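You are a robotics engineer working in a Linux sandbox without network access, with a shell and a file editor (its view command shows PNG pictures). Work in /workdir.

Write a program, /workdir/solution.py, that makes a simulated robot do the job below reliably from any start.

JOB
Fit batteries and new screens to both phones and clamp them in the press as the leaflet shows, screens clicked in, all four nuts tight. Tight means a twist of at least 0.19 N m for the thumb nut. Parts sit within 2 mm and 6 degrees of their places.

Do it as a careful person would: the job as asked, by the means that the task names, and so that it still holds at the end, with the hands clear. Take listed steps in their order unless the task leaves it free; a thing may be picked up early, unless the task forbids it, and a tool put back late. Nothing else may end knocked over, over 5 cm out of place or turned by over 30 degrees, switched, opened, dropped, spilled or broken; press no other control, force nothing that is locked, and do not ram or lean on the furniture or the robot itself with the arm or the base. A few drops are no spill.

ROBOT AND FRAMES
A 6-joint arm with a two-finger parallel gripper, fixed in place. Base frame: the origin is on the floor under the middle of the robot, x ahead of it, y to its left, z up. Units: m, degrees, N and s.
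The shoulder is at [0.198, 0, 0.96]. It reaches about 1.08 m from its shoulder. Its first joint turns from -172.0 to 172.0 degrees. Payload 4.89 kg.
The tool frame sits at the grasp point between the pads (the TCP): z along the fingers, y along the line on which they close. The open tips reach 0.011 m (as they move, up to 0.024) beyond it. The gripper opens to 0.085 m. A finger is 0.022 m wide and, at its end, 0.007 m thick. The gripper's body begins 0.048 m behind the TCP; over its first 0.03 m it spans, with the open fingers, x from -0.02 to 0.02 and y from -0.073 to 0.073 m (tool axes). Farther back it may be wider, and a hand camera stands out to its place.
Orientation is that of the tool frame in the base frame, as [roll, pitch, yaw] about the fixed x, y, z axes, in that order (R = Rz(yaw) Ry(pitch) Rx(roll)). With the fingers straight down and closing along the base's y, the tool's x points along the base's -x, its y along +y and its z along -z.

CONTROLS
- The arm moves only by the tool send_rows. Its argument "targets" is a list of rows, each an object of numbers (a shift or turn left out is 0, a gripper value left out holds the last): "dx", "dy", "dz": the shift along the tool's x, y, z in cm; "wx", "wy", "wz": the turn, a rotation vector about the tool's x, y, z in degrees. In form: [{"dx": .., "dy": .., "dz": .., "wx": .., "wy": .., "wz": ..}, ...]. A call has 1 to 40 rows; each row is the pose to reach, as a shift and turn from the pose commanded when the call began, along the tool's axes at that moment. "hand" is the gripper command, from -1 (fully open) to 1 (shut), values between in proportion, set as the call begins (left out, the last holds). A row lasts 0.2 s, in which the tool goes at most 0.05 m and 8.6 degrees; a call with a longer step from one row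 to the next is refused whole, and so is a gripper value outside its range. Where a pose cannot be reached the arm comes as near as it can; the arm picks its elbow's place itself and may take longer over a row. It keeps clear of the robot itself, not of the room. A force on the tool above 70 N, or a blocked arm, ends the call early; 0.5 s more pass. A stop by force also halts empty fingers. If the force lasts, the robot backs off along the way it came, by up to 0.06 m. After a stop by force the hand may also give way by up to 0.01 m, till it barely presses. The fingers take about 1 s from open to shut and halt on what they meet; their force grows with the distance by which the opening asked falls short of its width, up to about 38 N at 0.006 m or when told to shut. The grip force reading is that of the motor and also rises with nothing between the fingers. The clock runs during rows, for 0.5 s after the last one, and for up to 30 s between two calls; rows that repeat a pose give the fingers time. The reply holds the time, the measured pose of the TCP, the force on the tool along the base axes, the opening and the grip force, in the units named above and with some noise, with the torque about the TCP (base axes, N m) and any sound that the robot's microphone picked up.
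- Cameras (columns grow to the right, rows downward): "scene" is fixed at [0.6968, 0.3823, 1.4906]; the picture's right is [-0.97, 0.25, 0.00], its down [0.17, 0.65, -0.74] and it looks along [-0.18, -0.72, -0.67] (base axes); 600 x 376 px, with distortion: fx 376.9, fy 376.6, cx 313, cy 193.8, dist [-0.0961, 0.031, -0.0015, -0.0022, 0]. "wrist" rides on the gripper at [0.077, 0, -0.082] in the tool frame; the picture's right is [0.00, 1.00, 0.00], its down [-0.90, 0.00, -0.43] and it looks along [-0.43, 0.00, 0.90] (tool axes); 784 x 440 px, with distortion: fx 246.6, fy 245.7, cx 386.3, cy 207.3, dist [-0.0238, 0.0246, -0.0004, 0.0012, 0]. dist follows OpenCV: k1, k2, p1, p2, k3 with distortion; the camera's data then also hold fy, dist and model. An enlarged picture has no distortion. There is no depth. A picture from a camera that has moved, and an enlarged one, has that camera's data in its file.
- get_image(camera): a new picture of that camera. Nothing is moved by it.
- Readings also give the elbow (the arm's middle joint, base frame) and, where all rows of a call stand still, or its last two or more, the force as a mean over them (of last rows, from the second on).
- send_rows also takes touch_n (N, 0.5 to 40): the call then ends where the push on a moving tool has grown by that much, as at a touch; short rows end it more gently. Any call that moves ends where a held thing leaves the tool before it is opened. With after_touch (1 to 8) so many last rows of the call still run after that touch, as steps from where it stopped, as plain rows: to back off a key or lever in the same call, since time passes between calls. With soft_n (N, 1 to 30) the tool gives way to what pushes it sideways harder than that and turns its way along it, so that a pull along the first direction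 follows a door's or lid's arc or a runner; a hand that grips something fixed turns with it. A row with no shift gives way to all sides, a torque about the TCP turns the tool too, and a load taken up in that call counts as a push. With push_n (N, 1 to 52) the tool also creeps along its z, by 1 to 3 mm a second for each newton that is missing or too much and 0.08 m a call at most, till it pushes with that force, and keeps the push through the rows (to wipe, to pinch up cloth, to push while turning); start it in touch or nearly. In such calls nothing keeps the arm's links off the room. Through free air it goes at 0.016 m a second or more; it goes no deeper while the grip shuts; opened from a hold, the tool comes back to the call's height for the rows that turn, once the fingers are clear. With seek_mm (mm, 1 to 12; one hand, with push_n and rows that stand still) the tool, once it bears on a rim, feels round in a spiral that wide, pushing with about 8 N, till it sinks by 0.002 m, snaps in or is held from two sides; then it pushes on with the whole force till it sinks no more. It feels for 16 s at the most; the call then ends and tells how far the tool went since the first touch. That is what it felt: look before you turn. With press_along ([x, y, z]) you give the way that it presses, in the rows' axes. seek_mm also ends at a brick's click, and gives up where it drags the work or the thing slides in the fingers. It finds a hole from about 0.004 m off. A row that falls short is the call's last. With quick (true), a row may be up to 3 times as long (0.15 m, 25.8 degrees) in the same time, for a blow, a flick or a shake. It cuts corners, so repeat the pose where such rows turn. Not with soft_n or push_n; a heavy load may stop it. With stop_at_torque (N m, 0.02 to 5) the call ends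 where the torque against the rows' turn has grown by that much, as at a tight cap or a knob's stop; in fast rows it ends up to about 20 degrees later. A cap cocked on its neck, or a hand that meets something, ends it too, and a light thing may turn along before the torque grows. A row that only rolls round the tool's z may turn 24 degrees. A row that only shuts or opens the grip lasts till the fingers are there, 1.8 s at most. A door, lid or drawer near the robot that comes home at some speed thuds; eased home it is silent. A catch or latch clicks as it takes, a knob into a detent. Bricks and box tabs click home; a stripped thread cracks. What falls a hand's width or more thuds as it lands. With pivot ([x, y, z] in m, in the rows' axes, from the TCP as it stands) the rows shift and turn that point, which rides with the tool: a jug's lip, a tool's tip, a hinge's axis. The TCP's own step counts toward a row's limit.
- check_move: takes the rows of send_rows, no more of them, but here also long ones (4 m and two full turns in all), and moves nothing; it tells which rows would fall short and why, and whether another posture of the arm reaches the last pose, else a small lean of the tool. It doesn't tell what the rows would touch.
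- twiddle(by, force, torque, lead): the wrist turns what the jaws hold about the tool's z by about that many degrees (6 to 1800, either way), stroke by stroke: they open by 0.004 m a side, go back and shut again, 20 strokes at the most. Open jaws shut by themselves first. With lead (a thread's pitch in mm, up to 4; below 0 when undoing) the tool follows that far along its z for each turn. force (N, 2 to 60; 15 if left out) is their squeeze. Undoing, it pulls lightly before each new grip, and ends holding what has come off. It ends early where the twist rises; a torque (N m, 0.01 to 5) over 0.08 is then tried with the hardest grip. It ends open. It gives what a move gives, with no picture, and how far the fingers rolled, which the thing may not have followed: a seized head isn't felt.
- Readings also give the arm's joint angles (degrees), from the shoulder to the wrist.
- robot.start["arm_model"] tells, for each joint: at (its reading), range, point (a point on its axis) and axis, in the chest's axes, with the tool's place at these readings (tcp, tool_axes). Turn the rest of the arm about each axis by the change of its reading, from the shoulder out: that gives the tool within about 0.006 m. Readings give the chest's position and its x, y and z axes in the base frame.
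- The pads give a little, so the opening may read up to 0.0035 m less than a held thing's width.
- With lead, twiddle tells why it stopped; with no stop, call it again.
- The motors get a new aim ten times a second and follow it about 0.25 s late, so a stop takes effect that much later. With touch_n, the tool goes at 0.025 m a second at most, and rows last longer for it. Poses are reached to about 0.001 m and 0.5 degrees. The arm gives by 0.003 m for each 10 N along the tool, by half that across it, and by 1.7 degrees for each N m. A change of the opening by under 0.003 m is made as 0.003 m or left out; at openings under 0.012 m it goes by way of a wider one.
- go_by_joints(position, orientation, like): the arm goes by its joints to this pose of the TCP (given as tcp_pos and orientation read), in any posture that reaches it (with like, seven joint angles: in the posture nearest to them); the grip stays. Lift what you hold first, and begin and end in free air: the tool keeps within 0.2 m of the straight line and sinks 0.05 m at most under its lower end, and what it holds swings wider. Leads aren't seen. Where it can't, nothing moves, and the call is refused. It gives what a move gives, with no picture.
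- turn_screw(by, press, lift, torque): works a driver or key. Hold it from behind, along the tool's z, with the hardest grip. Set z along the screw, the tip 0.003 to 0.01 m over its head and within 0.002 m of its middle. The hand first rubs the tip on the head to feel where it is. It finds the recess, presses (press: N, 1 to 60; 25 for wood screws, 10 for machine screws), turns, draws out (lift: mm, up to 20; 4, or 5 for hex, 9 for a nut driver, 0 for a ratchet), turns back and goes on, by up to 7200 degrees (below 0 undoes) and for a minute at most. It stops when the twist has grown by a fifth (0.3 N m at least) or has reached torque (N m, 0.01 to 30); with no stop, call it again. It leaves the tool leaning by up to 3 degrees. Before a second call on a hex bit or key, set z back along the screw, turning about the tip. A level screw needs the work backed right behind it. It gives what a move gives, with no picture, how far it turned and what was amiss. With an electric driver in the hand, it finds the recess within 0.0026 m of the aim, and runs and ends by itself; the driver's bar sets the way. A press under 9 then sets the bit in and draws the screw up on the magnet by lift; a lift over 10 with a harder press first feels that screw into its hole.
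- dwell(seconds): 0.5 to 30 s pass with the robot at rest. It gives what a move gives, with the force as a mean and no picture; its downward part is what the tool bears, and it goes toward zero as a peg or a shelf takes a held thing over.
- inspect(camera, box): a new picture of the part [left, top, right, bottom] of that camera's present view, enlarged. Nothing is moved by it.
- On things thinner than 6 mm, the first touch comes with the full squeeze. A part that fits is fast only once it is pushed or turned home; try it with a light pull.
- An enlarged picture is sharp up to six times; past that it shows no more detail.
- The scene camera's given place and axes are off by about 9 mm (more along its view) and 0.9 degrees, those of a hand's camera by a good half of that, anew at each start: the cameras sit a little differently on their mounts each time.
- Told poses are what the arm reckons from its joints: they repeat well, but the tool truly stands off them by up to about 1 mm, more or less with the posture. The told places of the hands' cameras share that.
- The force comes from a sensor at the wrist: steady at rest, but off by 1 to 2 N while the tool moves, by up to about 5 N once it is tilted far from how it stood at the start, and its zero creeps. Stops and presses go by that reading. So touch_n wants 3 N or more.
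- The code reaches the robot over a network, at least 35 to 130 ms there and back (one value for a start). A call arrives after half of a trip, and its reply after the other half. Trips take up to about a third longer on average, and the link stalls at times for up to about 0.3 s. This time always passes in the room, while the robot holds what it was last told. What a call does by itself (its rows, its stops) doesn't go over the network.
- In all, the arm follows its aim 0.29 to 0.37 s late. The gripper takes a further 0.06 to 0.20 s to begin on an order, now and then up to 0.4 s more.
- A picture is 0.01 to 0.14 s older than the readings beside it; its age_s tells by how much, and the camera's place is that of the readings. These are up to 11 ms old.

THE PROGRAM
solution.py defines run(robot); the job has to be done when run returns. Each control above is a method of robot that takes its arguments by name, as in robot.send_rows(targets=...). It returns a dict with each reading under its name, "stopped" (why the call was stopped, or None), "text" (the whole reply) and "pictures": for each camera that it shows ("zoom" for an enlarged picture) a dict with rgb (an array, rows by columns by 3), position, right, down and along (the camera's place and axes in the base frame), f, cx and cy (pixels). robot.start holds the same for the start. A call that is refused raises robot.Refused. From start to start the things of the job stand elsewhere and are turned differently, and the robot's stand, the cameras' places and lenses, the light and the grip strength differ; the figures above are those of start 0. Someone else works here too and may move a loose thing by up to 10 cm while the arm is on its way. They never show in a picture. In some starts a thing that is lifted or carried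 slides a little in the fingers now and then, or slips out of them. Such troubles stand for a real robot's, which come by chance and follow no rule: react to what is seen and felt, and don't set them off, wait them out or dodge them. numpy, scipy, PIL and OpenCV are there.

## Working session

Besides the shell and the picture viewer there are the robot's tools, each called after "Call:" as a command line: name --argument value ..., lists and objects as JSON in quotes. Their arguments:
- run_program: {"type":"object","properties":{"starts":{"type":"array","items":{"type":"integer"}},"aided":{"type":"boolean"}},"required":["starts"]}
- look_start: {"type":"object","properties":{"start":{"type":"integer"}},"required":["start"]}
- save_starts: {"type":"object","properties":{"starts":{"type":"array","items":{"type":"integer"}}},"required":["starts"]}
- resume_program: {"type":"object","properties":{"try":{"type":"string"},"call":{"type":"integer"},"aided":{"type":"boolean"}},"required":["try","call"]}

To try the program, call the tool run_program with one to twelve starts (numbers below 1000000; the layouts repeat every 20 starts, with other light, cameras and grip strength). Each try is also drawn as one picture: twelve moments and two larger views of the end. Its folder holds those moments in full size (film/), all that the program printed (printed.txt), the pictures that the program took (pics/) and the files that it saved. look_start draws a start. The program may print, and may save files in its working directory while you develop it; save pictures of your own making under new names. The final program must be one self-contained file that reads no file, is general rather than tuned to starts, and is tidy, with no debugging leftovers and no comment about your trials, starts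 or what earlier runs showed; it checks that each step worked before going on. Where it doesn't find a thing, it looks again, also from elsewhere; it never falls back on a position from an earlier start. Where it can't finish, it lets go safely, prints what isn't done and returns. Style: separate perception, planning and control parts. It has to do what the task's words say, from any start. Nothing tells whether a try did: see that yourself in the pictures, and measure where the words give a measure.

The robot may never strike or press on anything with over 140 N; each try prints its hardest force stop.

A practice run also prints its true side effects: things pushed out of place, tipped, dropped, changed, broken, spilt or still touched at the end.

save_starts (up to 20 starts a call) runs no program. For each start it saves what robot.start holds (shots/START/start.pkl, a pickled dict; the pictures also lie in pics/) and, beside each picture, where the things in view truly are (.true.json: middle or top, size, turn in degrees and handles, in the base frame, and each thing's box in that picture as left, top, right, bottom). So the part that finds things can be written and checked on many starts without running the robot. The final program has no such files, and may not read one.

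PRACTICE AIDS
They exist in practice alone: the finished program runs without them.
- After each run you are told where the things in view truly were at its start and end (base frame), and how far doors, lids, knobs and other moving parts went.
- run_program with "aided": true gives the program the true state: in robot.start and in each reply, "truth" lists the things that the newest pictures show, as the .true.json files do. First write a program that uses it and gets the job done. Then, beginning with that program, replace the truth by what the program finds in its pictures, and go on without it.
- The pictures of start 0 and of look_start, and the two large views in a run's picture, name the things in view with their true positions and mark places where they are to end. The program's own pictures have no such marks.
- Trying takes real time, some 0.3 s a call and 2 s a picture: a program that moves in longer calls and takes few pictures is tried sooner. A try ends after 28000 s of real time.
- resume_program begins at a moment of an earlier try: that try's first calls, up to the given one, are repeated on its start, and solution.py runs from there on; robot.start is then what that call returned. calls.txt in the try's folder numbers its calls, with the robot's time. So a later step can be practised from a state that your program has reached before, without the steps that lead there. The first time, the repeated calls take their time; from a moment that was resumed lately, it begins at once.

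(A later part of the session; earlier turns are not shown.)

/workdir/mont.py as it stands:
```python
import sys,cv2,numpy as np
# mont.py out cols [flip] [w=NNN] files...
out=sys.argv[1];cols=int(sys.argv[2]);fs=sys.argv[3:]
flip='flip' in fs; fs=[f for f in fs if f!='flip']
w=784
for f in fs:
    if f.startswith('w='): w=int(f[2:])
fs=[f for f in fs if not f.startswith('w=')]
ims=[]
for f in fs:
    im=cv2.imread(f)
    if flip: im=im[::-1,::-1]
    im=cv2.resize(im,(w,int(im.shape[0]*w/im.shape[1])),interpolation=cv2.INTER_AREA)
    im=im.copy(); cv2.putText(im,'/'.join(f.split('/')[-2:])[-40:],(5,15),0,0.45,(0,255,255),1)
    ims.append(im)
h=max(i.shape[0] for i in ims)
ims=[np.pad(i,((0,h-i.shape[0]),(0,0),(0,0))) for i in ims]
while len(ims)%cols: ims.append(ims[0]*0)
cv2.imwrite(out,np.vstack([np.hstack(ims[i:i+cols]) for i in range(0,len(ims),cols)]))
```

```bash
cd /workdir; cat > tmp/an.py <<'E'
import pickle,numpy as np,cv2
from scipy.spatial.transform import Rotation as Rot
np.set_printoptions(precision=2,suppress=True,linewidth=200)
L=pickle.load(open('runs/010_start0/L.pkl','rb'))
def RR(z): return np.stack([z['right'],z['down'],z['along']],1)
k0=None
for key,p,R,o,z in L:
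    g=cv2.cvtColor(z['rgb'],cv2.COLOR_RGB2GRAY).astype(np.float32)
    if key!=k0: p0,R0,z0,g0,k0=p,R,z,g,key
    W=np.eye(2,3,dtype=np.float32); W[:,2]=cv2.phaseCorrelate(g0,g)[0]
    try: W=cv2.findTransformECC(g0,g,W,cv2.MOTION_EUCLIDEAN)[1]
    except: pass
    sh=W@[392,220,1]-[392,220]
    print(key,'tcp',R0.T@(p-p0)*1e3,o,'cam',R0.T@(z['position']-z0['position'])*1e3,R0.T@Rot.from_matrix(RR(z)@RR(z0).T).as_rotvec(degrees=True),'img',sh,round(np.degrees(W[1,0]),2))
E
python3 tmp/an.py
```

```text
dx tcp [0. 0. 0.] [180.0, -0.3, 135.1] cam [0. 0. 0.] [ 0.  0. -0.] img [ 0. -0.] -0.0
dx tcp [0. 0. 0.] [180.0, -0.3, 135.1] cam [-0.  -0.   0.1] [-0.    0.01 -0.  ] img [-0.03  0.05] -0.0
dx tcp [0. 0. 0.] [180.0, -0.3, 135.1] cam [-0.  -0.   0.1] [-0.    0.01 -0.  ] img [-0.02  0.05] 0.0
dx tcp [0. 0. 0.] [180.0, -0.3, 135.1] cam [-0.  -0.   0.1] [-0.    0.01 -0.  ] img [-0.03  0.02] -0.0
dx tcp [0. 0. 0.] [180.0, -0.3, 135.1] cam [-0.  -0.   0.1] [-0.  0. -0.] img [-0.01 -0.03] -0.0
dx tcp [ 0.85 -0.42  0.  ] [180.0, -0.3, 135.1] cam [ 1.06 -0.63  0.31] [-0.   -0.02  0.01] img [2.45 4.71] 0.08
dx tcp [ 0.85 -0.42  0.1 ] [180.0, -0.3, 135.1] cam [ 1.06 -0.63  0.41] [ 0.   -0.01  0.01] img [2.44 4.85] 0.08
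dx tcp [ 0.85 -0.42  0.1 ] [180.0, -0.3, 135.1] cam [ 1.13 -0.56  0.41] [ 0.   -0.01  0.01] img [2.44 4.92] 0.09
dx tcp [ 0.85 -0.42  0.1 ] [180.0, -0.3, 135.1] cam [ 1.13 -0.56  0.41] [ 0.   -0.01  0.01] img [2.42 4.95] 0.08
dx tcp [1.2  0.64 0.11] [180.0, -0.3, 135.1] cam [1.55 0.57 0.21] [ 0.01 -0.01  0.02] img [-2.68  7.78] 0.02
dx tcp [2.12 0.   0.11] [180.0, -0.3, 135.1] cam [ 2.26 -0.28  0.21] [0.   0.01 0.02] img [ 0.08 12.33] 0.08
dx tcp [2.12 0.   0.21] [180.0, -0.3, 135.1] cam [ 2.19 -0.21  0.31] [0.   0.02 0.02] img [ 0.04 12.41] 0.07
dy tcp [0. 0. 0.] [180.0, -0.3, 135.1] cam [0. 0. 0.] [ 0. -0. -0.] img [-0.  0.] 0.0
dy tcp [0. 0. 0.] [180.0, -0.3, 135.1] cam [0. 0. 0.] [-0.  0.  0.] img [-0.08  0.04] -0.0
dy tcp [0. 0. 0.] [180.0, -0.3, 135.1] cam [0. 0. 0.] [ 0. -0. -0.] img [-0.08  0.04] -0.0
dy tcp [-0.5   1.48  0.1 ] [180.0, -0.3, 135.1] cam [-0.36  1.48 -0.1 ] [ 0.01 -0.02 -0.  ] img [-7.62 -1.67] -0.15
dy tcp [-0.43  1.41 -0.  ] [180.0, -0.3, 135.1] cam [-0.36  1.48 -0.1 ] [ 0.01 -0.02 -0.  ] img [-7.53 -1.71] -0.15
dy tcp [-0.43  1.41 -0.  ] [180.0, -0.3, 135.1] cam [-0.36  1.48 -0.1 ] [ 0.01 -0.03 -0.  ] img [-7.52 -1.77] -0.15
dy tcp [-0.43  1.41 -0.  ] [180.0, -0.3, 135.1] cam [-0.36  1.48 -0.1 ] [ 0.01 -0.03 -0.  ] img [-7.54 -1.7 ] -0.15
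dy tcp [-0.5   1.34 -0.  ] [180.0, -0.3, 135.1] cam [-0.36  1.48 -0.1 ] [ 0.01 -0.03 -0.  ] img [-7.52 -1.76] -0.16
dy tcp [-0.43  1.41 -0.  ] [180.0, -0.3, 135.1] cam [-0.36  1.48 -0.1 ] [ 0.01 -0.03 -0.  ] img [-7.51 -1.81] -0.14
dy tcp [ 0.07  2.33 -0.1 ] [180.0, -0.3, 135.1] cam [ 0.35  2.48 -0.2 ] [-0.01 -0.01 -0.01] img [-12.53   1.13] -0.2
dy tcp [ 0.07  2.33 -0.1 ] [180.0, -0.3, 135.1] cam [ 0.42  2.4  -0.2 ] [-0.01 -0.01 -0.01] img [-12.51   1.24] -0.2
dy tcp [ 0.07  2.33 -0.1 ] [180.0, -0.3, 135.1] cam [ 0.42  2.4  -0.2 ] [-0.01 -0.01 -0.01] img [-12.53   1.26] -0.2
dz tcp [0. 0. 0.] [180.0, -0.3, 135.1] cam [0. 0. 0.] [-0. -0. -0.] img [ 0. -0.] -0.0
dz tcp [0. 0. 0.] [180.0, -0.3, 135.1] cam [ 0.   0.  -0.1] [ 0. -0.  0.] img [ 0.02 -0.04] 0.0
dz tcp [0. 0. 0.] [180.0, -0.3, 135.1] cam [ 0.   0.  -0.1] [ 0. -0.  0.] img [ 0.07 -0.06] 0.0
dz tcp [ 0.14 -0.14  1.  ] [180.0, -0.3, 135.1] cam [-0.36 -0.21  0.8 ] [ 0.01  0.   -0.01] img [1.03 0.81] 0.03
dz tcp [ 0.14 -0.14  0.9 ] [180.0, -0.3, 135.1] cam [-0.36 -0.21  0.7 ] [ 0.01 -0.01 -0.01] img [1.04 0.57] 0.03
dz tcp [ 0.14 -0.14  1.  ] [180.0, -0.3, 135.1] cam [-0.36 -0.21  0.7 ] [ 0.02 -0.   -0.01] img [1.04 0.65] 0.04
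dz tcp [ 0.14 -0.14  1.  ] [180.0, -0.3, 135.1] cam [-0.36 -0.21  0.7 ] [ 0.02 -0.   -0.01] img [1.07 0.66] 0.04
dz tcp [ 0.14 -0.14  1.  ] [180.0, -0.3, 135.1] cam [-0.36 -0.21  0.7 ] [ 0.02 -0.01 -0.01] img [1.04 0.59] 0.03
dz tcp [-0.08 -0.07  1.9 ] [180.0, -0.3, 135.1] cam [-0.29 -0.14  1.8 ] [ 0.01 -0.01 -0.01] img [2.01 1.48] 0.06
dz tcp [-0.08 -0.07  1.9 ] [180.0, -0.3, 135.1] cam [-0.29 -0.14  1.8 ] [ 0.01 -0.01 -0.01] img [1.93 1.4 ] 0.06
dz tcp [-0.08 -0.07  1.9 ] [180.0, -0.3, 135.1] cam [-0.29 -0.14  1.8 ] [ 0.01 -0.01 -0.01] img [1.95 1.32] 0.06
dz tcp [-0.08 -0.07  1.9 ] [180.0, -0.3, 135.1] cam [-0.29 -0.14  1.8 ] [ 0.01 -0.01 -0.01] img [1.97 1.3 ] 0.06
wz tcp [0. 0. 0.] [180.0, -0.3, 135.1] cam [0. 0. 0.] [ 0. -0.  0.] img [ 0. -0.] -0.0
wz tcp [0. 0. 0.] [180.0, -0.3, 135.1] cam [0. 0. 0.] [-0.  0.  0.] img [0.05 0.01] 0.0
wz tcp [ 0.   0.  -0.1] [180.0, -0.3, 134.6] cam [-0.    0.57 -0.1 ] [-0.01  0.01  0.51] img [-2.6  -0.19] -0.58
wz tcp [ 0.   0.  -0.1] [180.0, -0.3, 134.6] cam [-0.    0.57 -0.1 ] [-0.01  0.01  0.51] img [-2.59 -0.14] -0.57
wz tcp [ 0.   0.  -0.1] [180.0, -0.3, 134.6] cam [-0.    0.57 -0.1 ] [-0.01  0.01  0.51] img [-2.62 -0.08] -0.57
wz tcp [0. 0. 0.] [180.0, -0.3, 134.6] cam [-0.    0.57 -0.1 ] [-0.01  0.01  0.51] img [-2.57 -0.09] -0.58
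wz tcp [ 0.   0.  -0.1] [180.0, -0.3, 134.6] cam [-0.    0.57 -0.1 ] [-0.01  0.01  0.51] img [-2.61 -0.12] -0.58
wz tcp [ 0.   0.  -0.1] [180.0, -0.3, 134.1] cam [-0.07  1.34 -0.  ] [-0.01  0.01  0.99] img [-5.18 -0.39] -1.15
wz tcp [ 0.   0.  -0.1] [180.0, -0.3, 134.1] cam [-0.07  1.34 -0.  ] [-0.01  0.01  0.99] img [-5.14 -0.38] -1.14
wz tcp [ 0.   0.  -0.1] [180.0, -0.3, 134.1] cam [-0.07  1.34 -0.  ] [-0.01  0.01  0.99] img [-5.13 -0.41] -1.14
wz tcp [ 0.   0.  -0.1] [180.0, -0.3, 134.1] cam [-0.07  1.34 -0.  ] [-0.01  0.01  0.99] img [-5.06 -0.41] -1.13
wz tcp [ 0.   0.  -0.1] [180.0, -0.3, 134.1] cam [-0.07  1.34 -0.  ] [-0.01  0.01  0.99] img [-5.13 -0.41] -1.14
wy tcp [0. 0. 0.] [-180.0, -0.3, 133.6] cam [0. 0. 0.] [ 0. -0.  0.] img [-0.  0.] 0.0
wy tcp [0. 0. 0.] [-180.0, -0.3, 133.6] cam [0. 0. 0.] [0. 0. 0.] img [-0.   -0.01] -0.0
wy tcp [0. 0. 0.] [-180.0, -0.3, 133.6] cam [0. 0. 0.] [0. 0. 0.] img [ 0.02 -0.  ] -0.0
wy tcp [0. 0. 0.] [-180.0, -0.3, 133.6] cam [0. 0. 0.] [0. 0. 0.] img [-0.01 -0.02] -0.0
wy tcp [0. 0. 0.] [-180.0, -0.3, 133.6] cam [0. 0. 0.] [0. 0. 0.] img [-0.01 -0.01] -0.0
wy tcp [0. 0. 0.] [-180.0, -0.3, 133.6] cam [0. 0. 0.] [ 0. -0.  0.] img [-0.02 -0.01] 0.0
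wy tcp [-0.07  0.07  0.1 ] [-179.7, -0.7, 133.6] cam [-0.48  0.51 -0.6 ] [ 0.26  0.42 -0.02] img [1.53 3.37] -0.04
wy tcp [-0.14  0.   -0.  ] [-179.7, -0.7, 133.6] cam [-0.55  0.44 -0.6 ] [ 0.26  0.41 -0.01] img [1.55 2.99] -0.05
wy tcp [-0.14  0.   -0.  ] [-179.7, -0.7, 133.6] cam [-0.55  0.44 -0.6 ] [ 0.25  0.42 -0.02] img [1.56 3.14] -0.05
wy tcp [-0.07 -0.07  0.1 ] [179.8, -1.0, 133.6] cam [-0.99 -0.12 -1.01] [-0.18  0.69 -0.01] img [-2.21  5.13] -0.11
wy tcp [-0.14  0.   -0.  ] [179.8, -1.0, 133.6] cam [-0.91 -0.05 -1.1 ] [-0.17  0.69 -0.02] img [-2.29  4.94] -0.1
wy tcp [-0.14  0.   -0.  ] [179.8, -1.0, 133.6] cam [-0.91 -0.05 -1.1 ] [-0.17  0.69 -0.02] img [-2.24  4.95] -0.11
dx tcp [0. 0. 0.] [179.8, -1.0, 133.6] cam [0. 0. 0.] [ 0. -0.  0.] img [-0.  0.] 0.0
dx tcp [0. 0. 0.] [179.8, -1.0, 133.6] cam [0. 0. 0.] [ 0. -0.  0.] img [0.03 0.01] -0.0
dx tcp [0. 0. 0.] [179.8, -1.0, 133.6] cam [0.07 0.07 0.  ] [ 0. -0.  0.] img [0.01 0.04] 0.0
dx tcp [0. 0. 0.] [179.8, -1.0, 133.6] cam [0. 0. 0.] [-0. -0. -0.] img [-0.01 -0.02] 0.0
dx tcp [0. 0. 0.] [179.8, -1.0, 133.6] cam [0.07 0.07 0.  ] [ 0. -0.  0.] img [0.01 0.02] 0.0
dx tcp [0. 0. 0.] [179.8, -1.0, 133.6] cam [0. 0. 0.] [ 0. -0.  0.] img [-0.    0.01] 0.0
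dx tcp [0. 0. 0.] [179.8, -1.0, 133.6] cam [0.07 0.07 0.  ] [ 0. -0.  0.] img [-0.03  0.01] 0.0
dx tcp [0. 0. 0.] [179.8, -1.0, 133.6] cam [0.07 0.07 0.  ] [ 0. -0.  0.] img [-0.03  0.01] 0.0
dx tcp [0. 0. 0.] [179.8, -1.0, 133.6] cam [0.07 0.07 0.  ] [ 0. -0.  0.] img [-0.03  0.03] 0.0
dx tcp [0. 0. 0.] [179.8, -1.0, 133.6] cam [0.07 0.07 0.  ] [ 0. -0.  0.] img [-0.03  0.01] 0.0
wz tcp [0. 0. 0.] [179.8, -1.0, 133.6] cam [0. 0. 0.] [ 0. -0. -0.] img [-0.  0.] 0.0
wz tcp [0. 0. 0.] [179.8, -1.0, 133.6] cam [0. 0. 0.] [ 0. -0. -0.] img [ 0.02 -0.04] 0.0
wz tcp [0. 0. 0.] [179.8, -1.0, 133.6] cam [0. 0. 0.] [ 0. -0. -0.] img [ 0.01 -0.02] 0.0
wz tcp [0. 0. 0.] [179.8, -1.0, 133.6] cam [0. 0. 0.] [ 0. -0. -0.] img [-0.01 -0.  ] -0.0
wz tcp [0. 0. 0.] [179.8, -1.0, 133.6] cam [0. 0. 0.] [ 0. -0. -0.] img [ 0.05 -0.04] 0.0
wz tcp [0. 0. 0.] [179.8, -1.0, 133.6] cam [0. 0. 0.] [0. 0. 0.] img [ 0.03 -0.01] 0.0
wz tcp [0. 0. 0.] [179.8, -1.0, 133.6] cam [0. 0. 0.] [ 0. -0. -0.] img [ 0.03 -0.05] 0.0
wz tcp [0. 0. 0.] [179.8, -1.0, 133.6] cam [-0.07 -0.07 -0.  ] [0. 0. 0.] img [ 0.06 -0.03] 0.0
wz tcp [0. 0. 0.] [179.8, -1.0, 133.6] cam [0. 0. 0.] [0. 0. 0.] img [ 0.03 -0.03] 0.0
wz tcp [0. 0. 0.] [179.8, -1.0, 133.6] cam [0. 0. 0.] [0. 0. 0.] img [ 0.03 -0.03] 0.0
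```

```bash
cd /workdir; cat > tmp/lib2.py <<'E'
import numpy as np, cv2, pickle, time
from scipy.spatial.transform import Rotation as Rot
np.set_printoptions(precision=2,suppress=True,linewidth=200)
def Rz(a): return Rot.from_euler('z', a, degrees=True).as_matrix()
def down(yaw, tilt=0): return Rz(yaw) @ np.diag([1.,-1,-1]) @ Rot.from_euler('y', tilt, degrees=True).as_matrix()
def skew(v): return np.array([[0,-v[2],v[1]],[v[2],0,-v[0]],[-v[1],v[0],0]])
class Arm:
    NOISE=np.r_[[0.00032]*3,np.radians([0.15]*3)]**2
    def __init__(s, robot):
        s.r=robot; s.last=robot.start; s.resync()
    @property
    def p(s): return np.array(s.last['tcp_pos'])
    @property
    def R(s): return Rot.from_euler('xyz', s.last['orientation'], degrees=True).as_matrix()
    def resync(s):
        s.ap,s.aR=s.p,s.R; s.cov=np.diag(s.NOISE*2)
    def send(s,poses,**kw):
        rows=[]
        for p,R in poses:
            d=np.round(s.aR.T@(p-s.ap)*100,2); w=np.round(Rot.from_matrix(s.aR.T@R).as_rotvec(degrees=True),1)
            rows.append(dict(zip(['dx','dy','dz','wx','wy','wz'],map(float,[*d,*w]))))
        s.last=s.r.send_rows(targets=rows,**kw)
        shift=s.aR@d/100
        if 'push_n' in kw or 'soft_n' in kw: s.resync(); return s.last
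        if s.last['stopped']:
            if 'touch_n' in kw and 'as much as was asked' in s.last['stopped']:
                u=shift/np.linalg.norm(shift); s.ap=s.ap+u*(u@(s.p-s.ap)); s.cov[:3,:3]+=np.outer(u,u)*s.NOISE[0]
            else: s.resync()
            return s.last
        s.ap=s.ap+shift; s.aR=s.aR@Rot.from_rotvec(w,degrees=True).as_matrix()
        F=np.eye(6); F[:3,3:]=-skew(shift); s.cov=F@s.cov@F.T+np.diag(s.NOISE)*0.01
        fresh=np.array([np.hypot(*shift[:2])>0.003]*2+[abs(shift[2])>0.003]+[np.linalg.norm(w)>1.5]*3)
        if fresh.any():
            e=np.r_[s.p-s.ap,Rot.from_matrix(s.R@s.aR.T).as_rotvec()]
            H=np.eye(6)[fresh]; K=s.cov@H.T@np.linalg.inv(H@s.cov@H.T+np.diag(s.NOISE[fresh]))
            c=K@e[fresh]; s.cov=s.cov-K@H@s.cov
            s.ap=s.ap+c[:3]; s.aR=Rot.from_rotvec(c[3:]).as_matrix()@s.aR
        return s.last
    def go(s,p,R=None,step=0.04,rest=1,**kw):
        R=s.aR if R is None else R; p=np.array(p,float)
        while True:
            w=Rot.from_matrix(s.aR.T@R).as_rotvec()
            n=max(1,int(np.ceil(max(np.linalg.norm(p-s.ap)/step,np.degrees(np.linalg.norm(w))/8))))
            poses=[(s.ap+(p-s.ap)*i/n,s.aR@Rot.from_rotvec(w*i/n).as_matrix()) for i in range(1,min(n,40-rest)+1)]
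            s.send(poses+[poses[-1]]*rest,**kw)
            if n<=40-rest or s.last['stopped']: return s.last
def save(n,r,cam='zoom'):
    cv2.imwrite(n+'.png', r['pictures'][cam]['rgb'][:,:,::-1])
    pickle.dump({**r['pictures'][cam]}, open(n+'.pkl','wb'))
def zoom(robot,x,y,w):
    h=w*440/784
    x=min(max(x,w/2),784-w/2); y=min(max(y,h/2),440-h/2)
    return robot.inspect(camera='wrist',box=[float(x-w/2),float(y-h/2),float(x+w/2),float(y+h/2)])
GAPS=[0,8.7,17.1,25.2,34.5,42.3,51.3,59.2,68.4,85.3]; EXT=[24.0,24.2,24.2,23.8,23.0,22.1,20.6,19.0,16.8,11.0]
def ext(g): return np.interp(g*1e3,GAPS,EXT)/1e3
def hand(g): return float(np.clip(1-2*g/0.0853,-1,1))
def log(t,r):
    extra=[l for l in r['text'].split('\n') if l.split(':')[0] not in('clock','tcp_pos','orientation','wrist_force','ft_torque','finger_gap','grip_force','joint angles','elbow','chest position','chest axes',"joints allow a turn about the tool's z of",'mean force')]
    print(t,r['clock'],r['tcp_pos'],r['orientation'],'F',r.get('mean force',r['wrist_force']),'T',r['ft_torque'],'gap',r['finger_gap'],r['grip_force'],[e.replace("the force on the tool changed by as much as was asked; the commanded pose now lies on the row's line, as far along as the tool got",'touch') for e in extra])
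PR=np.array([0.58917,-0.46079,0.7537]); PY=-134.97
def press(x,y,z): return PR+Rz(PY)@np.array([x,y,z])/1e3
def grip(a,h,n=3):
    return a.send([(a.ap,a.aR)]*n,hand=h)
def snap(a,name,w=480,x=392,y=240):
    z=zoom(a.r,x,y,w); z['pictures']['zoom']['tcp']=a.p; z['pictures']['zoom']['R']=a.R; z['pictures']['zoom']['gap']=a.last['finger_gap']; save(name,z)
def pick(a,name,P,yaw,width,tipz,squeeze=0.004,extra=0.012):
    R=down(yaw+270)
    p=np.array([P[0],P[1],tipz+ext(width)])
    a.go(p+[0,0,0.07],R,hand=hand(width+extra)); a.go(p+[0,0,0.02],R);a.go(p,R,step=0.005)
    snap(a,name+'_pre')
    print('   err',(a.p-p)*1e3)
    log(name+' grip',grip(a,hand(width-squeeze)))
    a.go(p+[0,0,0.06],R,step=0.015); log(name+' lifted',a.last)
    snap(a,name+'_held')
def place(a,name,P,width,tipz,extra=0.006,touch=6,over=0.012,rel=True,yaw=None):
    R=down(PY+270 if yaw is None else yaw)
    p=np.array([P[0],P[1],tipz+ext(width)])
    a.go([p[0],p[1],max(a.p[2],p[2]+over+0.01)],R,step=0.03); a.go(p+[0,0,over],R,step=0.01)
    print('   err',(a.p-p)*1e3)
    snap(a,name+'_over')
    r=a.go(p-[0,0,0.004],R,step=0.001,touch_n=touch); log(name+f' down (expected {p[2]:.4f})',r)
    snap(a,name+'_down')
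    if rel:
        log(name+' open',grip(a,hand(width+extra)))
        a.go(a.ap+[0,0,0.06],R,step=0.015)
        snap(a,name+'_left',400,392,150)
E
cat tmp/lib2.py > solution.py; cat >> solution.py <<'E'
def run(robot):
    a=Arm(robot)
    r=a.go([0.55,-0.35,0.95],down(135))
    B=np.array([0.6191,-0.2440,0]); Y=-133.3
    def board(x,y): return B+Rz(Y)@[x/1e3,y/1e3,0]
    pick(a,'body',board(0,0),Y,0.058,0.754)
    place(a,'body',press(-52,0,0),0.058,0.7547)
    pick(a,'bat',board(-78,140),Y,0.034,0.7535)
    place(a,'bat',press(-52,-9,0),0.034,0.7537+0.001+0.0005,extra=0.004)
    pick(a,'scr',board(-88,0),Y,0.058,0.7525)
    place(a,'scr',press(-52,0,0),0.058,0.7602)
    grip(a,1.0)
    p=press(-52,0,9)+[0,0,0.024]
    a.go(p+[0,0,0.005])
    log('touch',a.go(p-[0,0,0.004],step=0.001,touch_n=4))
    for i in range(16):
        log('push',a.go(a.ap-[0,0,0.001],rest=2))
        if a.last['wrist_force'][2]>45: break
    a.go(p+[0,0,0.06])
    snap(a,'clicked',400,392,150)
    pick(a,'pad',board(-176,0),Y,0.054,0.753,squeeze=0.004)
    place(a,'pad',press(-52,0,0),0.054,0.7627)
    pick(a,'plate',board(0,175),Y,0.056,0.753,squeeze=0.008)
    place(a,'plate',press(-52,0,0),0.056,0.7677,over=0.025)
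    pick(a,'wash',board(-138,120),Y,0.018,0.752)
    place(a,'wash',press(-52,-78,0),0.018,0.7747,over=0.02)
    pick(a,'nut',[0.440,-0.521],Y,0.026,0.745)
    place(a,'nut',press(-52,-78,0),0.026,0.7872+0.003,over=0.01,rel=False)
E
```

```text
(no output)
```

Call:
run_program --starts '[0]' --aided true

```text
start 0: the program ran to its end; ended at 180 s after 124 calls; force stops 0; side effects: press nut b is still touched; picture: runs/011_start0/film.png
truly, at the start (base frame, m): gold phone body middle [0.619, -0.244, 0.756], turned -133.0 degrees; slim battery middle [0.774, -0.284, 0.755], turned -133.0 degrees; silicone pad middle [0.74, -0.116, 0.755], turned -133.0 degrees; press plate middle [0.746, -0.365, 0.757], turned -133.0 degrees; washer middle [0.801, -0.226, 0.754], turned -133.0 degrees; washer middle [0.835, -0.19, 0.754], turned -133.0 degrees; blue phone body middle [0.32, -0.531, 0.756], turned -131.0 degrees; slim battery middle [0.375, -0.681, 0.755], turned -131.0 degrees; silicone pad middle [0.205, -0.664, 0.755], turned -131.0 degrees; press plate middle [0.453, -0.645, 0.757], turned -131.0 degrees; washer middle [0.321, -0.714, 0.754], turned -131.0 degrees; washer middle [0.288, -0.752, 0.754], turned -131.0 degrees; white screen middle [0.679, -0.18, 0.754], turned -133.0 degrees; thumb nut middle [0.912, -0.31, 0.752], turned 81.0 degrees; thumb nut middle [0.84, -0.059, 0.747], turned -150.0 degrees; black screen middle [0.263, -0.598, 0.754], turned -131.0 degrees
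truly, at the end (base frame, m): gold phone body middle [0.626, -0.424, 0.757], turned -135.0 degrees; silicone pad middle [0.626, -0.424, 0.765], turned -135.0 degrees; press plate middle [0.626, -0.424, 0.771], turned -135.0 degrees; washer middle [0.571, -0.369, 0.776], turned -135.0 degrees; washer middle [0.835, -0.19, 0.754], turned -133.0 degrees; blue phone body middle [0.32, -0.531, 0.756], turned -131.0 degrees; slim battery middle [0.375, -0.681, 0.755], turned -131.0 degrees; silicone pad middle [0.205, -0.664, 0.755], turned -131.0 degrees; press plate middle [0.453, -0.645, 0.757], turned -131.0 degrees; washer middle [0.321, -0.714, 0.754], turned -131.0 degrees; white screen middle [0.626, -0.424, 0.761], turned -135.0 degrees; thumb nut middle [0.912, -0.31, 0.752], turned 81.0 degrees; thumb nut middle [0.84, -0.059, 0.747], turned -150.0 degrees; black screen middle [0.263, -0.598, 0.754], turned -131.0 degrees; thumb nut middle [0.665, -0.599, 0.747], turned -140.0 degrees; thumb nut middle [0.57, -0.369, 0.791], turned -158.0 degrees
.0 28.3 []
push 91.9 [0.6263, -0.4241, 0.7856] [-180.0, 0.0, 135.2] F [-4.79, 6.02, 29.86] T [0.12, 0.13, -0.01] gap 0.0 27.9 ['heard: snap']
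push 93.2 [0.6263, -0.4241, 0.7856] [-180.0, 0.0, 135.2] F [-5.87, 6.51, 30.69] T [0.19, 0.14, -0.02] gap 0.0 28.1 []
   err [0.3  0.31 0.15]
pad grip 102.5 [0.74, -0.1156, 0.7734] [179.8, 0.2, 136.7] F [0.32, -0.04, 0.49] T [0.08, 0.09, 0.0] gap 0.0539 20.2 []
pad lifted 104.3 [0.7394, -0.1157, 0.8332] [179.8, 0.2, 136.7] F [0.4, -0.2, -0.3] T [0.03, 0.07, -0.02] gap 0.0539 21.2 []
   err [-0.12  0.   11.65]
pad down (expected 0.7828) 113.4 [0.6256, -0.4237, 0.7828] [-179.9, 0.2, 135.2] F [0.8, 0.8, 1.1] T [-0.07, 0.21, -0.02] gap 0.0539 20.4 ['stopped in row 17: touch']
pad open 115.1 [0.6257, -0.4237, 0.7828] [-180.0, 0.3, 135.2] F [0.85, 0.53, 0.35] T [-0.07, 0.13, -0.02] gap 0.06 0.2 []
   err [ 0.24 -0.48 -0.15]
plate grip 124.0 [0.7467, -0.3646, 0.7727] [-179.8, 0.2, 136.7] F [0.56, -0.36, 0.65] T [-0.03, 0.1, -0.02] gap 0.056 37.2 []
plate lifted 125.9 [0.746, -0.3635, 0.8324] [-179.8, 0.2, 136.7] F [0.3, 0.1, -2.3] T [-0.03, 0.04, -0.03] gap 0.056 36.8 []
   err [-0.12  0.2  24.95]
plate down (expected 0.7873) 136.0 [0.6261, -0.4242, 0.7871] [180.0, 0.2, 135.0] F [0.5, 0.3, -1.2] T [-0.04, 0.07, 0.0] gap 0.056 37.6 ['stopped in row 29: touch']
plate open 137.7 [0.6261, -0.4243, 0.7872] [180.0, 0.2, 135.0] F [0.45, 0.52, 0.36] T [-0.05, 0.09, -0.01] gap 0.0623 0.0 []
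   err [-0.38  0.27 -0.26]
wash grip 146.9 [0.8007, -0.2256, 0.776] [-179.9, 0.3, 136.8] F [0.53, 0.52, 0.39] T [-0.02, 0.07, 0.01] gap 0.018 20.4 []
wash lifted 148.8 [0.8008, -0.2258, 0.8354] [-179.9, 0.3, 136.8] F [0.6, 0.1, -0.1] T [0.0, 0.08, -0.02] gap 0.018 20.2 []
   err [-0.04 -0.22 20.24]
wash down (expected 0.7989) 159.0 [0.5703, -0.3691, 0.7994] [-179.9, 0.1, 135.0] F [1.2, 0.4, 1.2] T [-0.05, 0.15, -0.01] gap 0.018 20.3 ['stopped in row 25: touch']
wash open 160.7 [0.5703, -0.3691, 0.7994] [-179.9, 0.1, 135.0] F [0.89, 0.58, 0.27] T [-0.06, 0.14, -0.01] gap 0.0241 0.0 []
   err [ 0.2   0.1  -0.13]
nut grip 170.3 [0.4403, -0.5209, 0.7688] [-180.0, 0.1, 136.6] F [0.55, 0.12, 0.59] T [-0.02, 0.07, -0.01] gap 0.0241 18.2 []
nut lifted 172.2 [0.4402, -0.5209, 0.8285] [-180.0, 0.1, 136.6] F [0.2, -0.1, -0.6] T [0.03, 0.03, -0.03] gap 0.0241 18.1 []
   err [ 0.16 -0.22 10.37]
nut down (expected 0.8139) 179.7 [0.5702, -0.3694, 0.8124] [-179.9, -0.1, 135.2] F [0.4, -0.1, 1.1] T [0.01, 0.18, -0.02] gap 0.0241 18.6 ['stopped in row 16: touch']
```

```bash
cd /workdir; cat runs/011_start0/printed.txt; cd runs/011_start0; python3 ../../mont.py /workdir/tmp/a.png 4 w=480 body_{over,left}.png bat_{held,over,down,left}.png scr_left.png clicked.png pad_{held,left}.png plate_{held,over,down,left}.png wash_{pre,held,over,down,left}.png nut_{pre,held,over,down}.png
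```

```text
   err [-0.3   0.2   0.16]
body grip 10.0 [0.6188, -0.2438, 0.7735] [179.8, 0.0, 136.5] F [0.34, 0.31, 0.68] T [-0.03, 0.03, 0.0] gap 0.058 20.8 []
body lifted 11.8 [0.6182, -0.2446, 0.8336] [179.9, 0.0, 136.5] F [0.2, 1.2, -0.8] T [-0.15, 0.03, -0.02] gap 0.058 21.1 []
   err [-0.22  0.1  11.76]
body down (expected 0.7739) 20.1 [0.6253, -0.424, 0.7745] [-180.0, 0.0, 135.1] F [0.0, 0.0, 0.6] T [0.01, -0.01, 0.0] gap 0.058 21.1 ['stopped in row 16: touch']
body open 21.8 [0.6253, -0.424, 0.7745] [-180.0, 0.0, 135.1] F [-0.07, -0.14, 0.34] T [0.05, 0.03, 0.0] gap 0.0644 0.1 []
   err [-0.08 -0.75  0.56]
bat grip 31.0 [0.7744, -0.2839, 0.7771] [179.9, -0.3, 136.5] F [0.6, 0.25, 0.52] T [-0.02, 0.09, 0.01] gap 0.0339 21.1 []
bat lifted 32.7 [0.7744, -0.2836, 0.8368] [179.9, -0.3, 136.5] F [0.2, 0.9, -0.2] T [-0.12, 0.02, -0.01] gap 0.0339 21.1 []
   err [-0.35 -0.26 11.76]
bat down (expected 0.7782) 40.8 [0.6194, -0.418, 0.7804] [-179.9, -0.1, 135.1] F [0.6, 0.1, 0.8] T [-0.04, 0.03, 0.0] gap 0.0339 21.3 ['stopped in row 15: touch']
bat open 42.5 [0.6194, -0.418, 0.7804] [-179.9, -0.1, 135.1] F [0.31, 0.29, 0.58] T [-0.07, 0.07, 0.0] gap 0.038 0.1 []
   err [-0.55 -0.24 -0.44]
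scr grip 51.6 [0.6789, -0.1802, 0.7716] [179.8, -0.2, 136.6] F [-0.01, -0.07, 0.64] T [0.0, -0.02, -0.01] gap 0.058 20.4 []
scr lifted 53.6 [0.6793, -0.1803, 0.8318] [179.9, -0.2, 136.6] F [0.0, 0.7, -1.2] T [-0.1, 0.0, -0.01] gap 0.058 20.8 []
   err [-0.12  0.7  12.36]
scr down (expected 0.7794) 62.6 [0.6257, -0.4241, 0.7796] [-180.0, -0.1, 135.2] F [0.3, 0.2, 1.2] T [-0.09, 0.06, -0.01] gap 0.058 21.4 ['stopped in row 17: touch']
scr open 64.3 [0.6257, -0.4241, 0.7795] [-180.0, -0.1, 135.2] F [0.68, 0.35, 0.89] T [-0.08, 0.13, -0.01] gap 0.0641 0.0 []
touch 71.9 [0.6259, -0.4243, 0.7874] [-180.0, -0.1, 135.2] F [0.0, -0.4, 0.8] T [0.04, -0.04, -0.01] gap 0.0 27.5 ['stopped in row 8: touch']
push 73.2 [0.6259, -0.4243, 0.7873] [-180.0, -0.1, 135.2] F [-0.41, 0.14, 2.63] T [0.02, -0.05, -0.01] gap 0.0 27.5 []
push 74.5 [0.626, -0.4244, 0.7872] [-180.0, -0.1, 135.2] F [-0.65, 0.4, 4.95] T [0.02, -0.09, -0.01] gap 0.0 28.1 []
push 75.9 [0.6261, -0.4244, 0.7871] [-180.0, 0.0, 135.2] F [-1.0, 0.95, 7.05] T [0.02, -0.04, -0.01] gap 0.0 27.7 []
push 77.2 [0.6262, -0.4244, 0.7871] [-180.0, 0.0, 135.2] F [-1.41, 1.51, 9.29] T [0.02, -0.02, -0.01] gap 0.0 28.0 []
push 78.5 [0.6263, -0.4244, 0.787] [-180.0, 0.0, 135.2] F [-1.91, 1.91, 11.33] T [-0.01, -0.03, -0.01] gap 0.0 27.6 []
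push 79.9 [0.6264, -0.4244, 0.7869] [-180.0, 0.0, 135.2] F [-2.44, 2.44, 13.52] T [0.06, 0.01, -0.01] gap 0.0 27.5 []
push 81.2 [0.6264, -0.4246, 0.787] [-180.0, 0.0, 135.2] F [-2.87, 2.86, 15.5] T [0.09, 0.0, -0.01] gap 0.0 27.8 []
push 82.5 [0.6262, -0.4246, 0.7869] [-180.0, 0.1, 135.2] F [-1.36, 2.56, 17.3] T [0.07, -0.04, -0.02] gap 0.0 28.3 []
push 83.9 [0.6264, -0.4245, 0.7869] [-179.9, 0.1, 135.2] F [-3.66, 1.91, 19.52] T [0.07, 0.01, -0.02] gap 0.0 27.9 []
push 85.2 [0.6263, -0.4246, 0.7868] [-180.0, 0.1, 135.2] F [-2.3, 3.05, 21.42] T [0.07, 0.0, -0.01] gap 0.0 27.4 []
push 86.5 [0.6262, -0.4246, 0.7868] [-180.0, 0.1, 135.2] F [-2.25, 3.15, 21.58] T [0.08, 0.01, -0.01] gap 0.0 28.2 []
push 87.9 [0.6265, -0.4245, 0.7868] [-179.9, 0.1, 135.2] F [-4.68, 2.79, 23.88] T [0.1, 0.03, -0.02] gap 0.0 28.2 []
push 89.2 [0.6263, -0.4246, 0.7867] [-180.0, 0.2, 135.2] F [-2.93, 4.09, 25.84] T [0.15, 0.04, -0.01] gap 0.0 27.6 []
push 90.5 [0.6265, -0.4245, 0.7867] [-179.9, 0.1, 135.2] F [-5.55, 3.7, 28.12] T [0.1, 0.08, -0.02] gap 0.0 28.3 []
push 91.9 [0.6263, -0.4241, 0.7856] [-180.0, 0.0, 135.2] F [-4.79, 6.02, 29.86] T [0.12, 0.13, -0.01] gap 0.0 27.9 ['heard: snap']
push 93.2 [0.6263, -0.4241, 0.7856] [-180.0, 0.0, 135.2] F [-5.87, 6.51, 30.69] T [0.19, 0.14, -0.02] gap 0.0 28.1 []
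   err [0.3  0.31 0.15]
pad grip 102.5 [0.74, -0.1156, 0.7734] [179.8, 0.2, 136.7] F [0.32, -0.04, 0.49] T [0.08, 0.09, 0.0] gap 0.0539 20.2 []
pad lifted 104.3 [0.7394, -0.1157, 0.8332] [179.8, 0.2, 136.7] F [0.4, -0.2, -0.3] T [0.03, 0.07, -0.02] gap 0.0539 21.2 []
   err [-0.12  0.   11.65]
pad down (expected 0.7828) 113.4 [0.6256, -0.4237, 0.7828] [-179.9, 0.2, 135.2] F [0.8, 0.8, 1.1] T [-0.07, 0.21, -0.02] gap 0.0539 20.4 ['stopped in row 17: touch']
pad open 115.1 [0.6257, -0.4237, 0.7828] [-180.0, 0.3, 135.2] F [0.85, 0.53, 0.35] T [-0.07, 0.13, -0.02] gap 0.06 0.2 []
   err [ 0.24 -0.48 -0.15]
plate grip 124.0 [0.7467, -0.3646, 0.7727] [-179.8, 0.2, 136.7] F [0.56, -0.36, 0.65] T [-0.03, 0.1, -0.02] gap 0.056 37.2 []
plate lifted 125.9 [0.746, -0.3635, 0.8324] [-179.8, 0.2, 136.7] F [0.3, 0.1, -2.3] T [-0.03, 0.04, -0.03] gap 0.056 36.8 []
   err [-0.12  0.2  24.95]
plate down (expected 0.7873) 136.0 [0.6261, -0.4242, 0.7871] [180.0, 0.2, 135.0] F [0.5, 0.3, -1.2] T [-0.04, 0.07, 0.0] gap 0.056 37.6 ['stopped in row 29: touch']
plate open 137.7 [0.6261, -0.4243, 0.7872] [180.0, 0.2, 135.0] F [0.45, 0.52, 0.36] T [-0.05, 0.09, -0.01] gap 0.0623 0.0 []
   err [-0.38  0.27 -0.26]
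wash grip 146.9 [0.8007, -0.2256, 0.776] [-179.9, 0.3, 136.8] F [0.53, 0.52, 0.39] T [-0.02, 0.07, 0.01] gap 0.018 20.4 []
wash lifted 148.8 [0.8008, -0.2258, 0.8354] [-179.9, 0.3, 136.8] F [0.6, 0.1, -0.1] T [0.0, 0.08, -0.02] gap 0.018 20.2 []
   err [-0.04 -0.22 20.24]
wash down (expected 0.7989) 159.0 [0.5703, -0.3691, 0.7994] [-179.9, 0.1, 135.0] F [1.2, 0.4, 1.2] T [-0.05, 0.15, -0.01] gap 0.018 20.3 ['stopped in row 25: touch']
wash open 160.7 [0.5703, -0.3691, 0.7994] [-179.9, 0.1, 135.0] F [0.89, 0.58, 0.27] T [-0.06, 0.14, -0.01] gap 0.0241 0.0 []
   err [ 0.2   0.1  -0.13]
nut grip 170.3 [0.4403, -0.5209, 0.7688] [-180.0, 0.1, 136.6] F [0.55, 0.12, 0.59] T [-0.02, 0.07, -0.01] gap 0.0241 18.2 []
nut lifted 172.2 [0.4402, -0.5209, 0.8285] [-180.0, 0.1, 136.6] F [0.2, -0.1, -0.6] T [0.03, 0.03, -0.03] gap 0.0241 18.1 []
   err [ 0.16 -0.22 10.37]
nut down (expected 0.8139) 179.7 [0.5702, -0.3694, 0.8124] [-179.9, -0.1, 135.2] F [0.4, -0.1, 1.1] T [0.01, 0.18, -0.02] gap 0.0241 18.6 ['stopped in row 16: touch']
```

View /workdir/tmp/a.png

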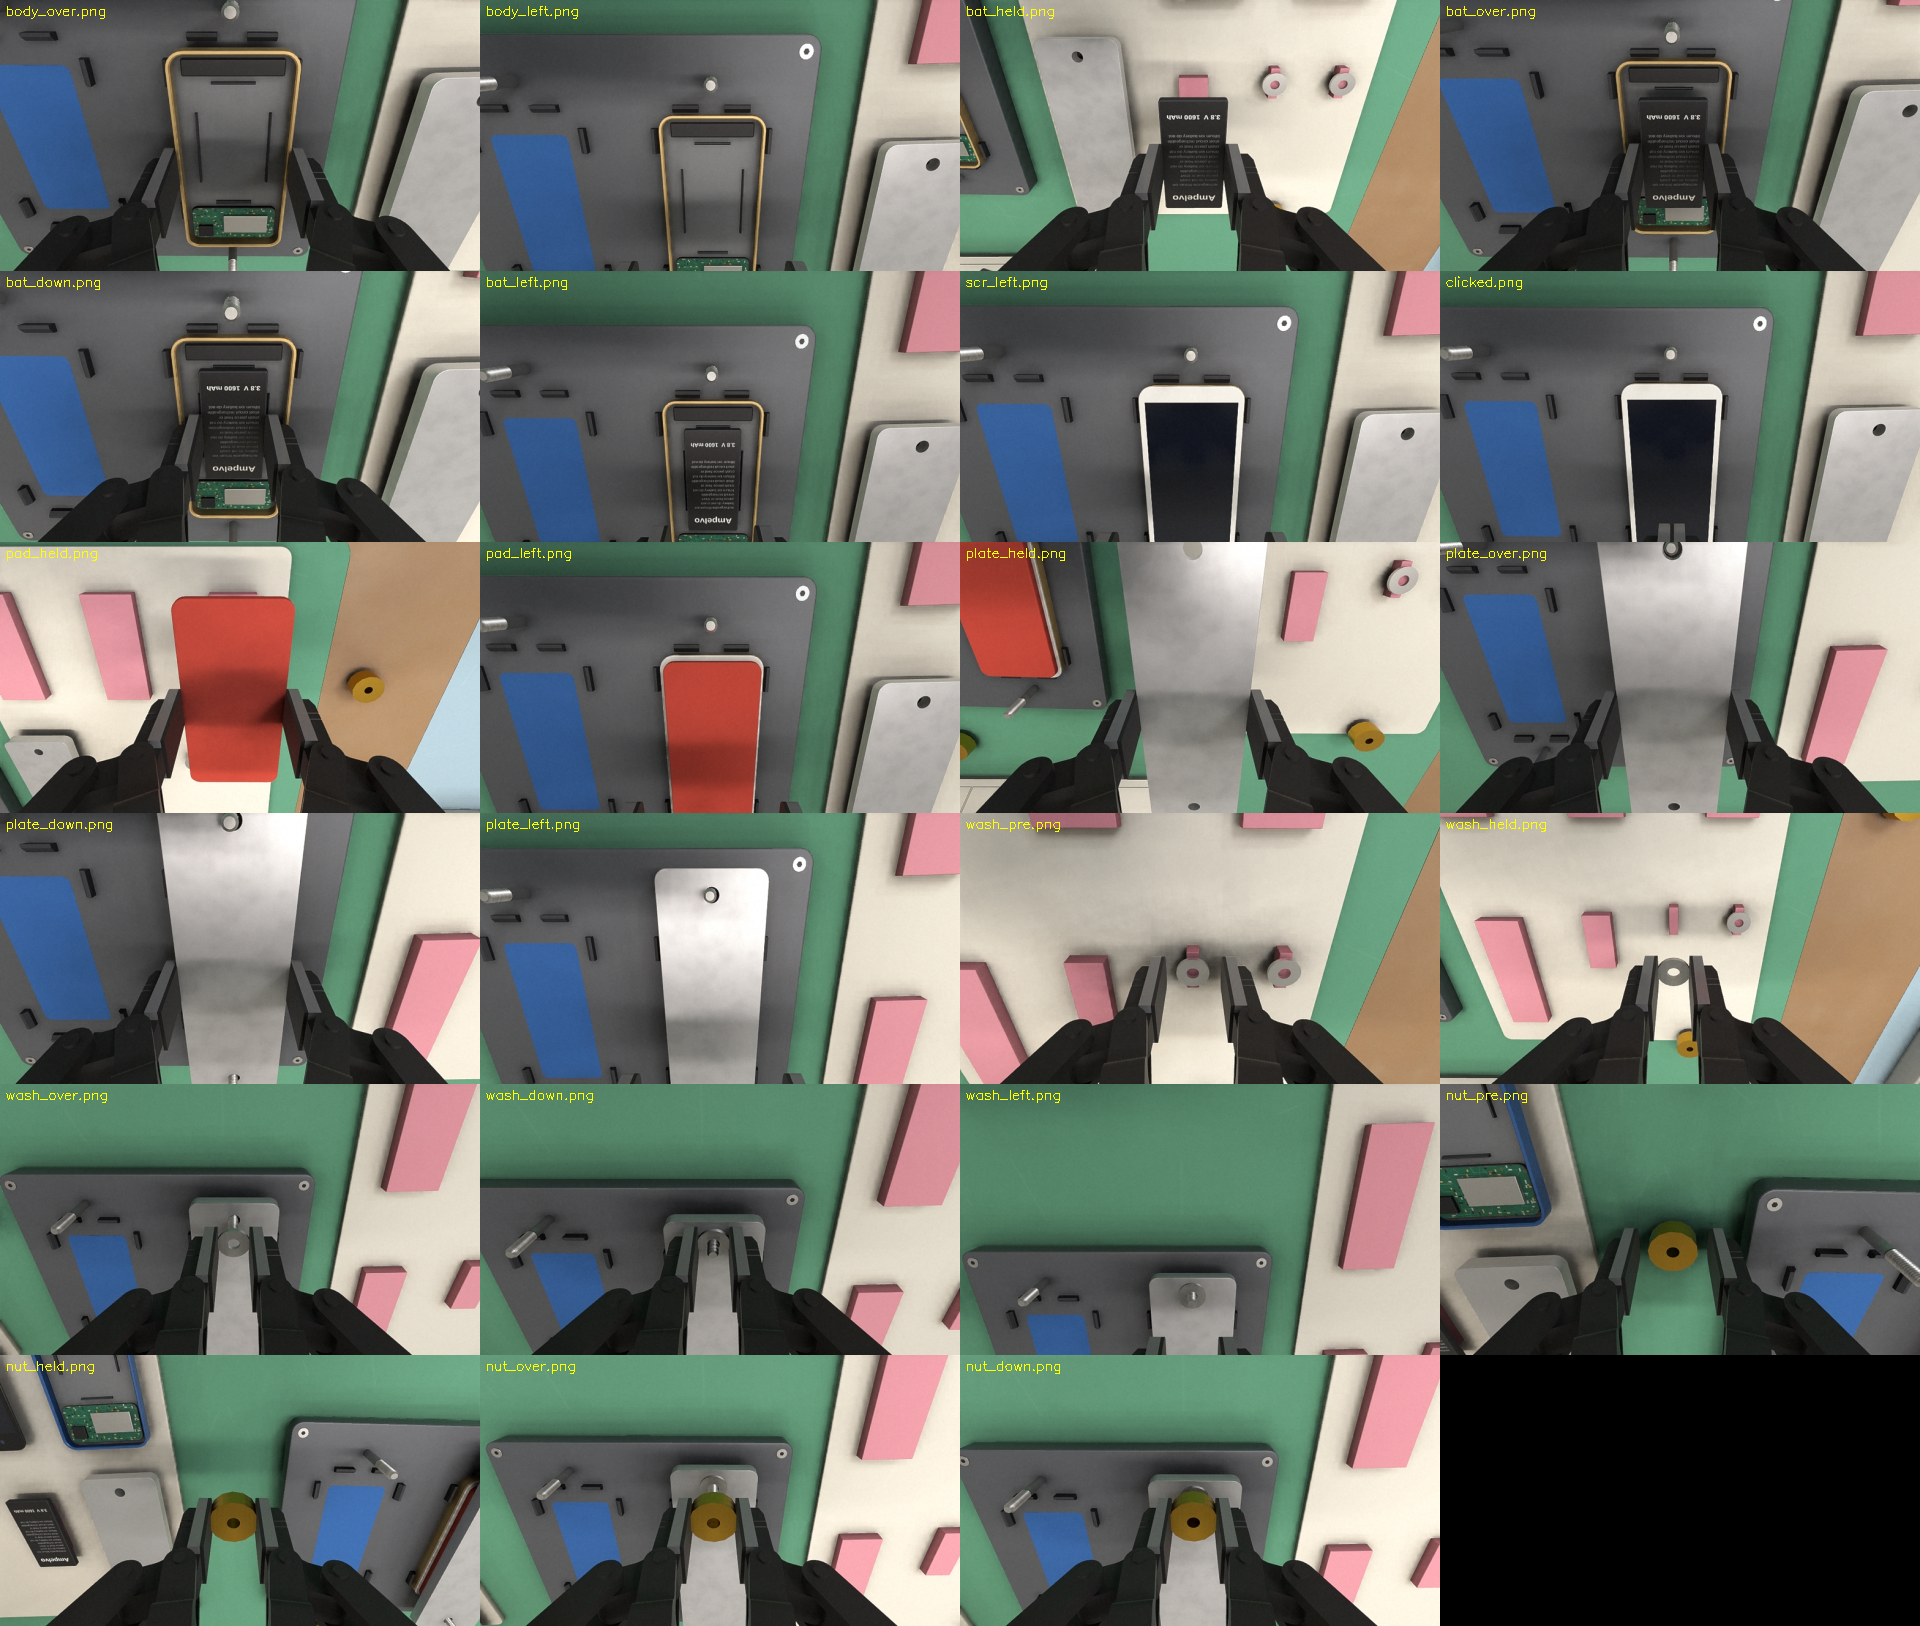

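```bash
cd /workdir; tail -3 runs/011_start0/calls.txt; cat tmp/lib2.py > solution.py; cat >> solution.py <<'E'
def run(robot):
    a=Arm(robot)
    log('start',a.last)
    for i in range(4):
        a.last=robot.twiddle(by=1800,force=15,torque=0.05,lead=1.0); a.resync()
        log('tw',a.last); print([ (t['centre'],t['yaw'],t['tilt']) for t in a.last.get('truth',[]) if t['name']=='thumb nut' and t['centre'][2]>0.77])
        snap(a,f'tw{i}',260,392,230)
    for i in range(2):
        a.last=robot.twiddle(by=720,force=30,torque=0.25,lead=1.0); a.resync()
        log('tight',a.last)
        snap(a,f'ti{i}',260,392,230)
    a.go(a.p+[0,0,0.05])
E
```

```text
122 175.9 s inspect
123 179.7 s send_rows
124 179.8 s inspect
```

Call:
resume_program --try "runs/011_start0" --call 123 --aided true

```text
start 0: the program ran to its end; ended at 490 s after 13 calls; force stops 0; side effects: none; picture: runs/012_start0/film.png
truly, at the start (base frame, m): gold phone body middle [0.619, -0.244, 0.756], turned -133.0 degrees; slim battery middle [0.774, -0.284, 0.755], turned -133.0 degrees; silicone pad middle [0.74, -0.116, 0.755], turned -133.0 degrees; press plate middle [0.746, -0.365, 0.757], turned -133.0 degrees; washer middle [0.801, -0.226, 0.754], turned -133.0 degrees; washer middle [0.835, -0.19, 0.754], turned -133.0 degrees; blue phone body middle [0.32, -0.531, 0.756], turned -131.0 degrees; slim battery middle [0.375, -0.681, 0.755], turned -131.0 degrees; silicone pad middle [0.205, -0.664, 0.755], turned -131.0 degrees; press plate middle [0.453, -0.645, 0.757], turned -131.0 degrees; washer middle [0.321, -0.714, 0.754], turned -131.0 degrees; washer middle [0.288, -0.752, 0.754], turned -131.0 degrees; white screen middle [0.679, -0.18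, 0.754], turned -133.0 degrees; thumb nut middle [0.912, -0.31, 0.752], turned 81.0 degrees; thumb nut middle [0.84, -0.059, 0.747], turned -150.0 degrees; black screen middle [0.263, -0.598, 0.754], turned -131.0 degrees
truly, at the end (base frame, m): gold phone body middle [0.626, -0.424, 0.757], turned -135.0 degrees; silicone pad middle [0.628, -0.429, 0.765], turned -136.0 degrees; press plate middle [0.621, -0.426, 0.782], turned -137.0 degrees; washer middle [0.569, -0.369, 0.772], turned -154.0 degrees; washer middle [0.835, -0.19, 0.754], turned -133.0 degrees; blue phone body middle [0.32, -0.531, 0.756], turned -131.0 degrees; slim battery middle [0.375, -0.681, 0.755], turned -131.0 degrees; silicone pad middle [0.205, -0.664, 0.755], turned -131.0 degrees; press plate middle [0.453, -0.645, 0.757], turned -131.0 degrees; washer middle [0.321, -0.714, 0.754], turned -131.0 degrees; washer middle [0.288, -0.752, 0.754], turned -131.0 degrees; white screen middle [0.626, -0.424, 0.761], turned -135.0 degrees; thumb nut middle [0.912, -0.31, 0.752], turned 81.0 degrees; thumb nut middle [0.84, -0.059, 0.747], turned -150.0 degrees; black screen middle [0.263, -0.598, 0.754], turned -131.0 degrees; thumb nut middle [0.665, -0.599, 0.747], turned -140.0 degrees
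start 179.7 [0.5699, -0.3694, 0.8124] [-179.9, -0.1, 135.2] F [0.4, -0.1, 1.1] T [0.01, 0.18, -0.02] gap 0.0241 17.9 ['stopped in row 16: touch']
tw 241.4 [0.5694, -0.3691, 0.8097] [-179.8, 0.1, -14.6] F [1.15, 0.53, 0.09] T [-0.09, 0.18, -0.02] gap 0.036 0.1 ['fingers rolled: 870.0', 'strokes: 6']
[]
tw 313.1 [0.5695, -0.369, 0.8072] [-179.9, 0.1, -14.7] F [0.89, 0.08, -0.08] T [0.0, 0.11, 0.0] gap 0.036 0.0 ['fingers rolled: 900.0', 'strokes: 6']
[]
tw 392.1 [0.5698, -0.3688, 0.8052] [-179.7, -0.3, 133.2] F [0.48, 0.15, 0.06] T [0.0, 0.08, -0.02] gap 0.0365 0.1 ['fingers rolled: 803.0', 'strokes: 7', 'stopped: the twist at the wrist rose to the torque asked for']
[]
tw 420.8 [0.5706, -0.3693, 0.805] [-179.5, -0.2, 144.4] F [0.57, 0.25, -0.02] T [0.01, 0.09, -0.01] gap 0.0383 0.0 ['fingers rolled: 170.0', 'strokes: 4', 'stopped: the twist at the wrist rose to the torque asked for']
[]
tight 475.1 [0.5698, -0.3687, 0.8039] [-178.7, -0.3, 144.9] F [0.9, -0.13, -0.13] T [0.05, 0.17, -0.02] gap 0.0383 0.2 ['fingers rolled: 720.0', 'strokes: 6']
tight 488.4 [0.5699, -0.3689, 0.804] [-179.0, -0.1, 141.8] F [0.24, 0.68, 0.09] T [-0.1, 0.03, -0.01] gap 0.0365 0.0 ['fingers rolled: 1.0', 'strokes: 2', 'stopped: the twist at the wrist rose to the torque asked for']
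```

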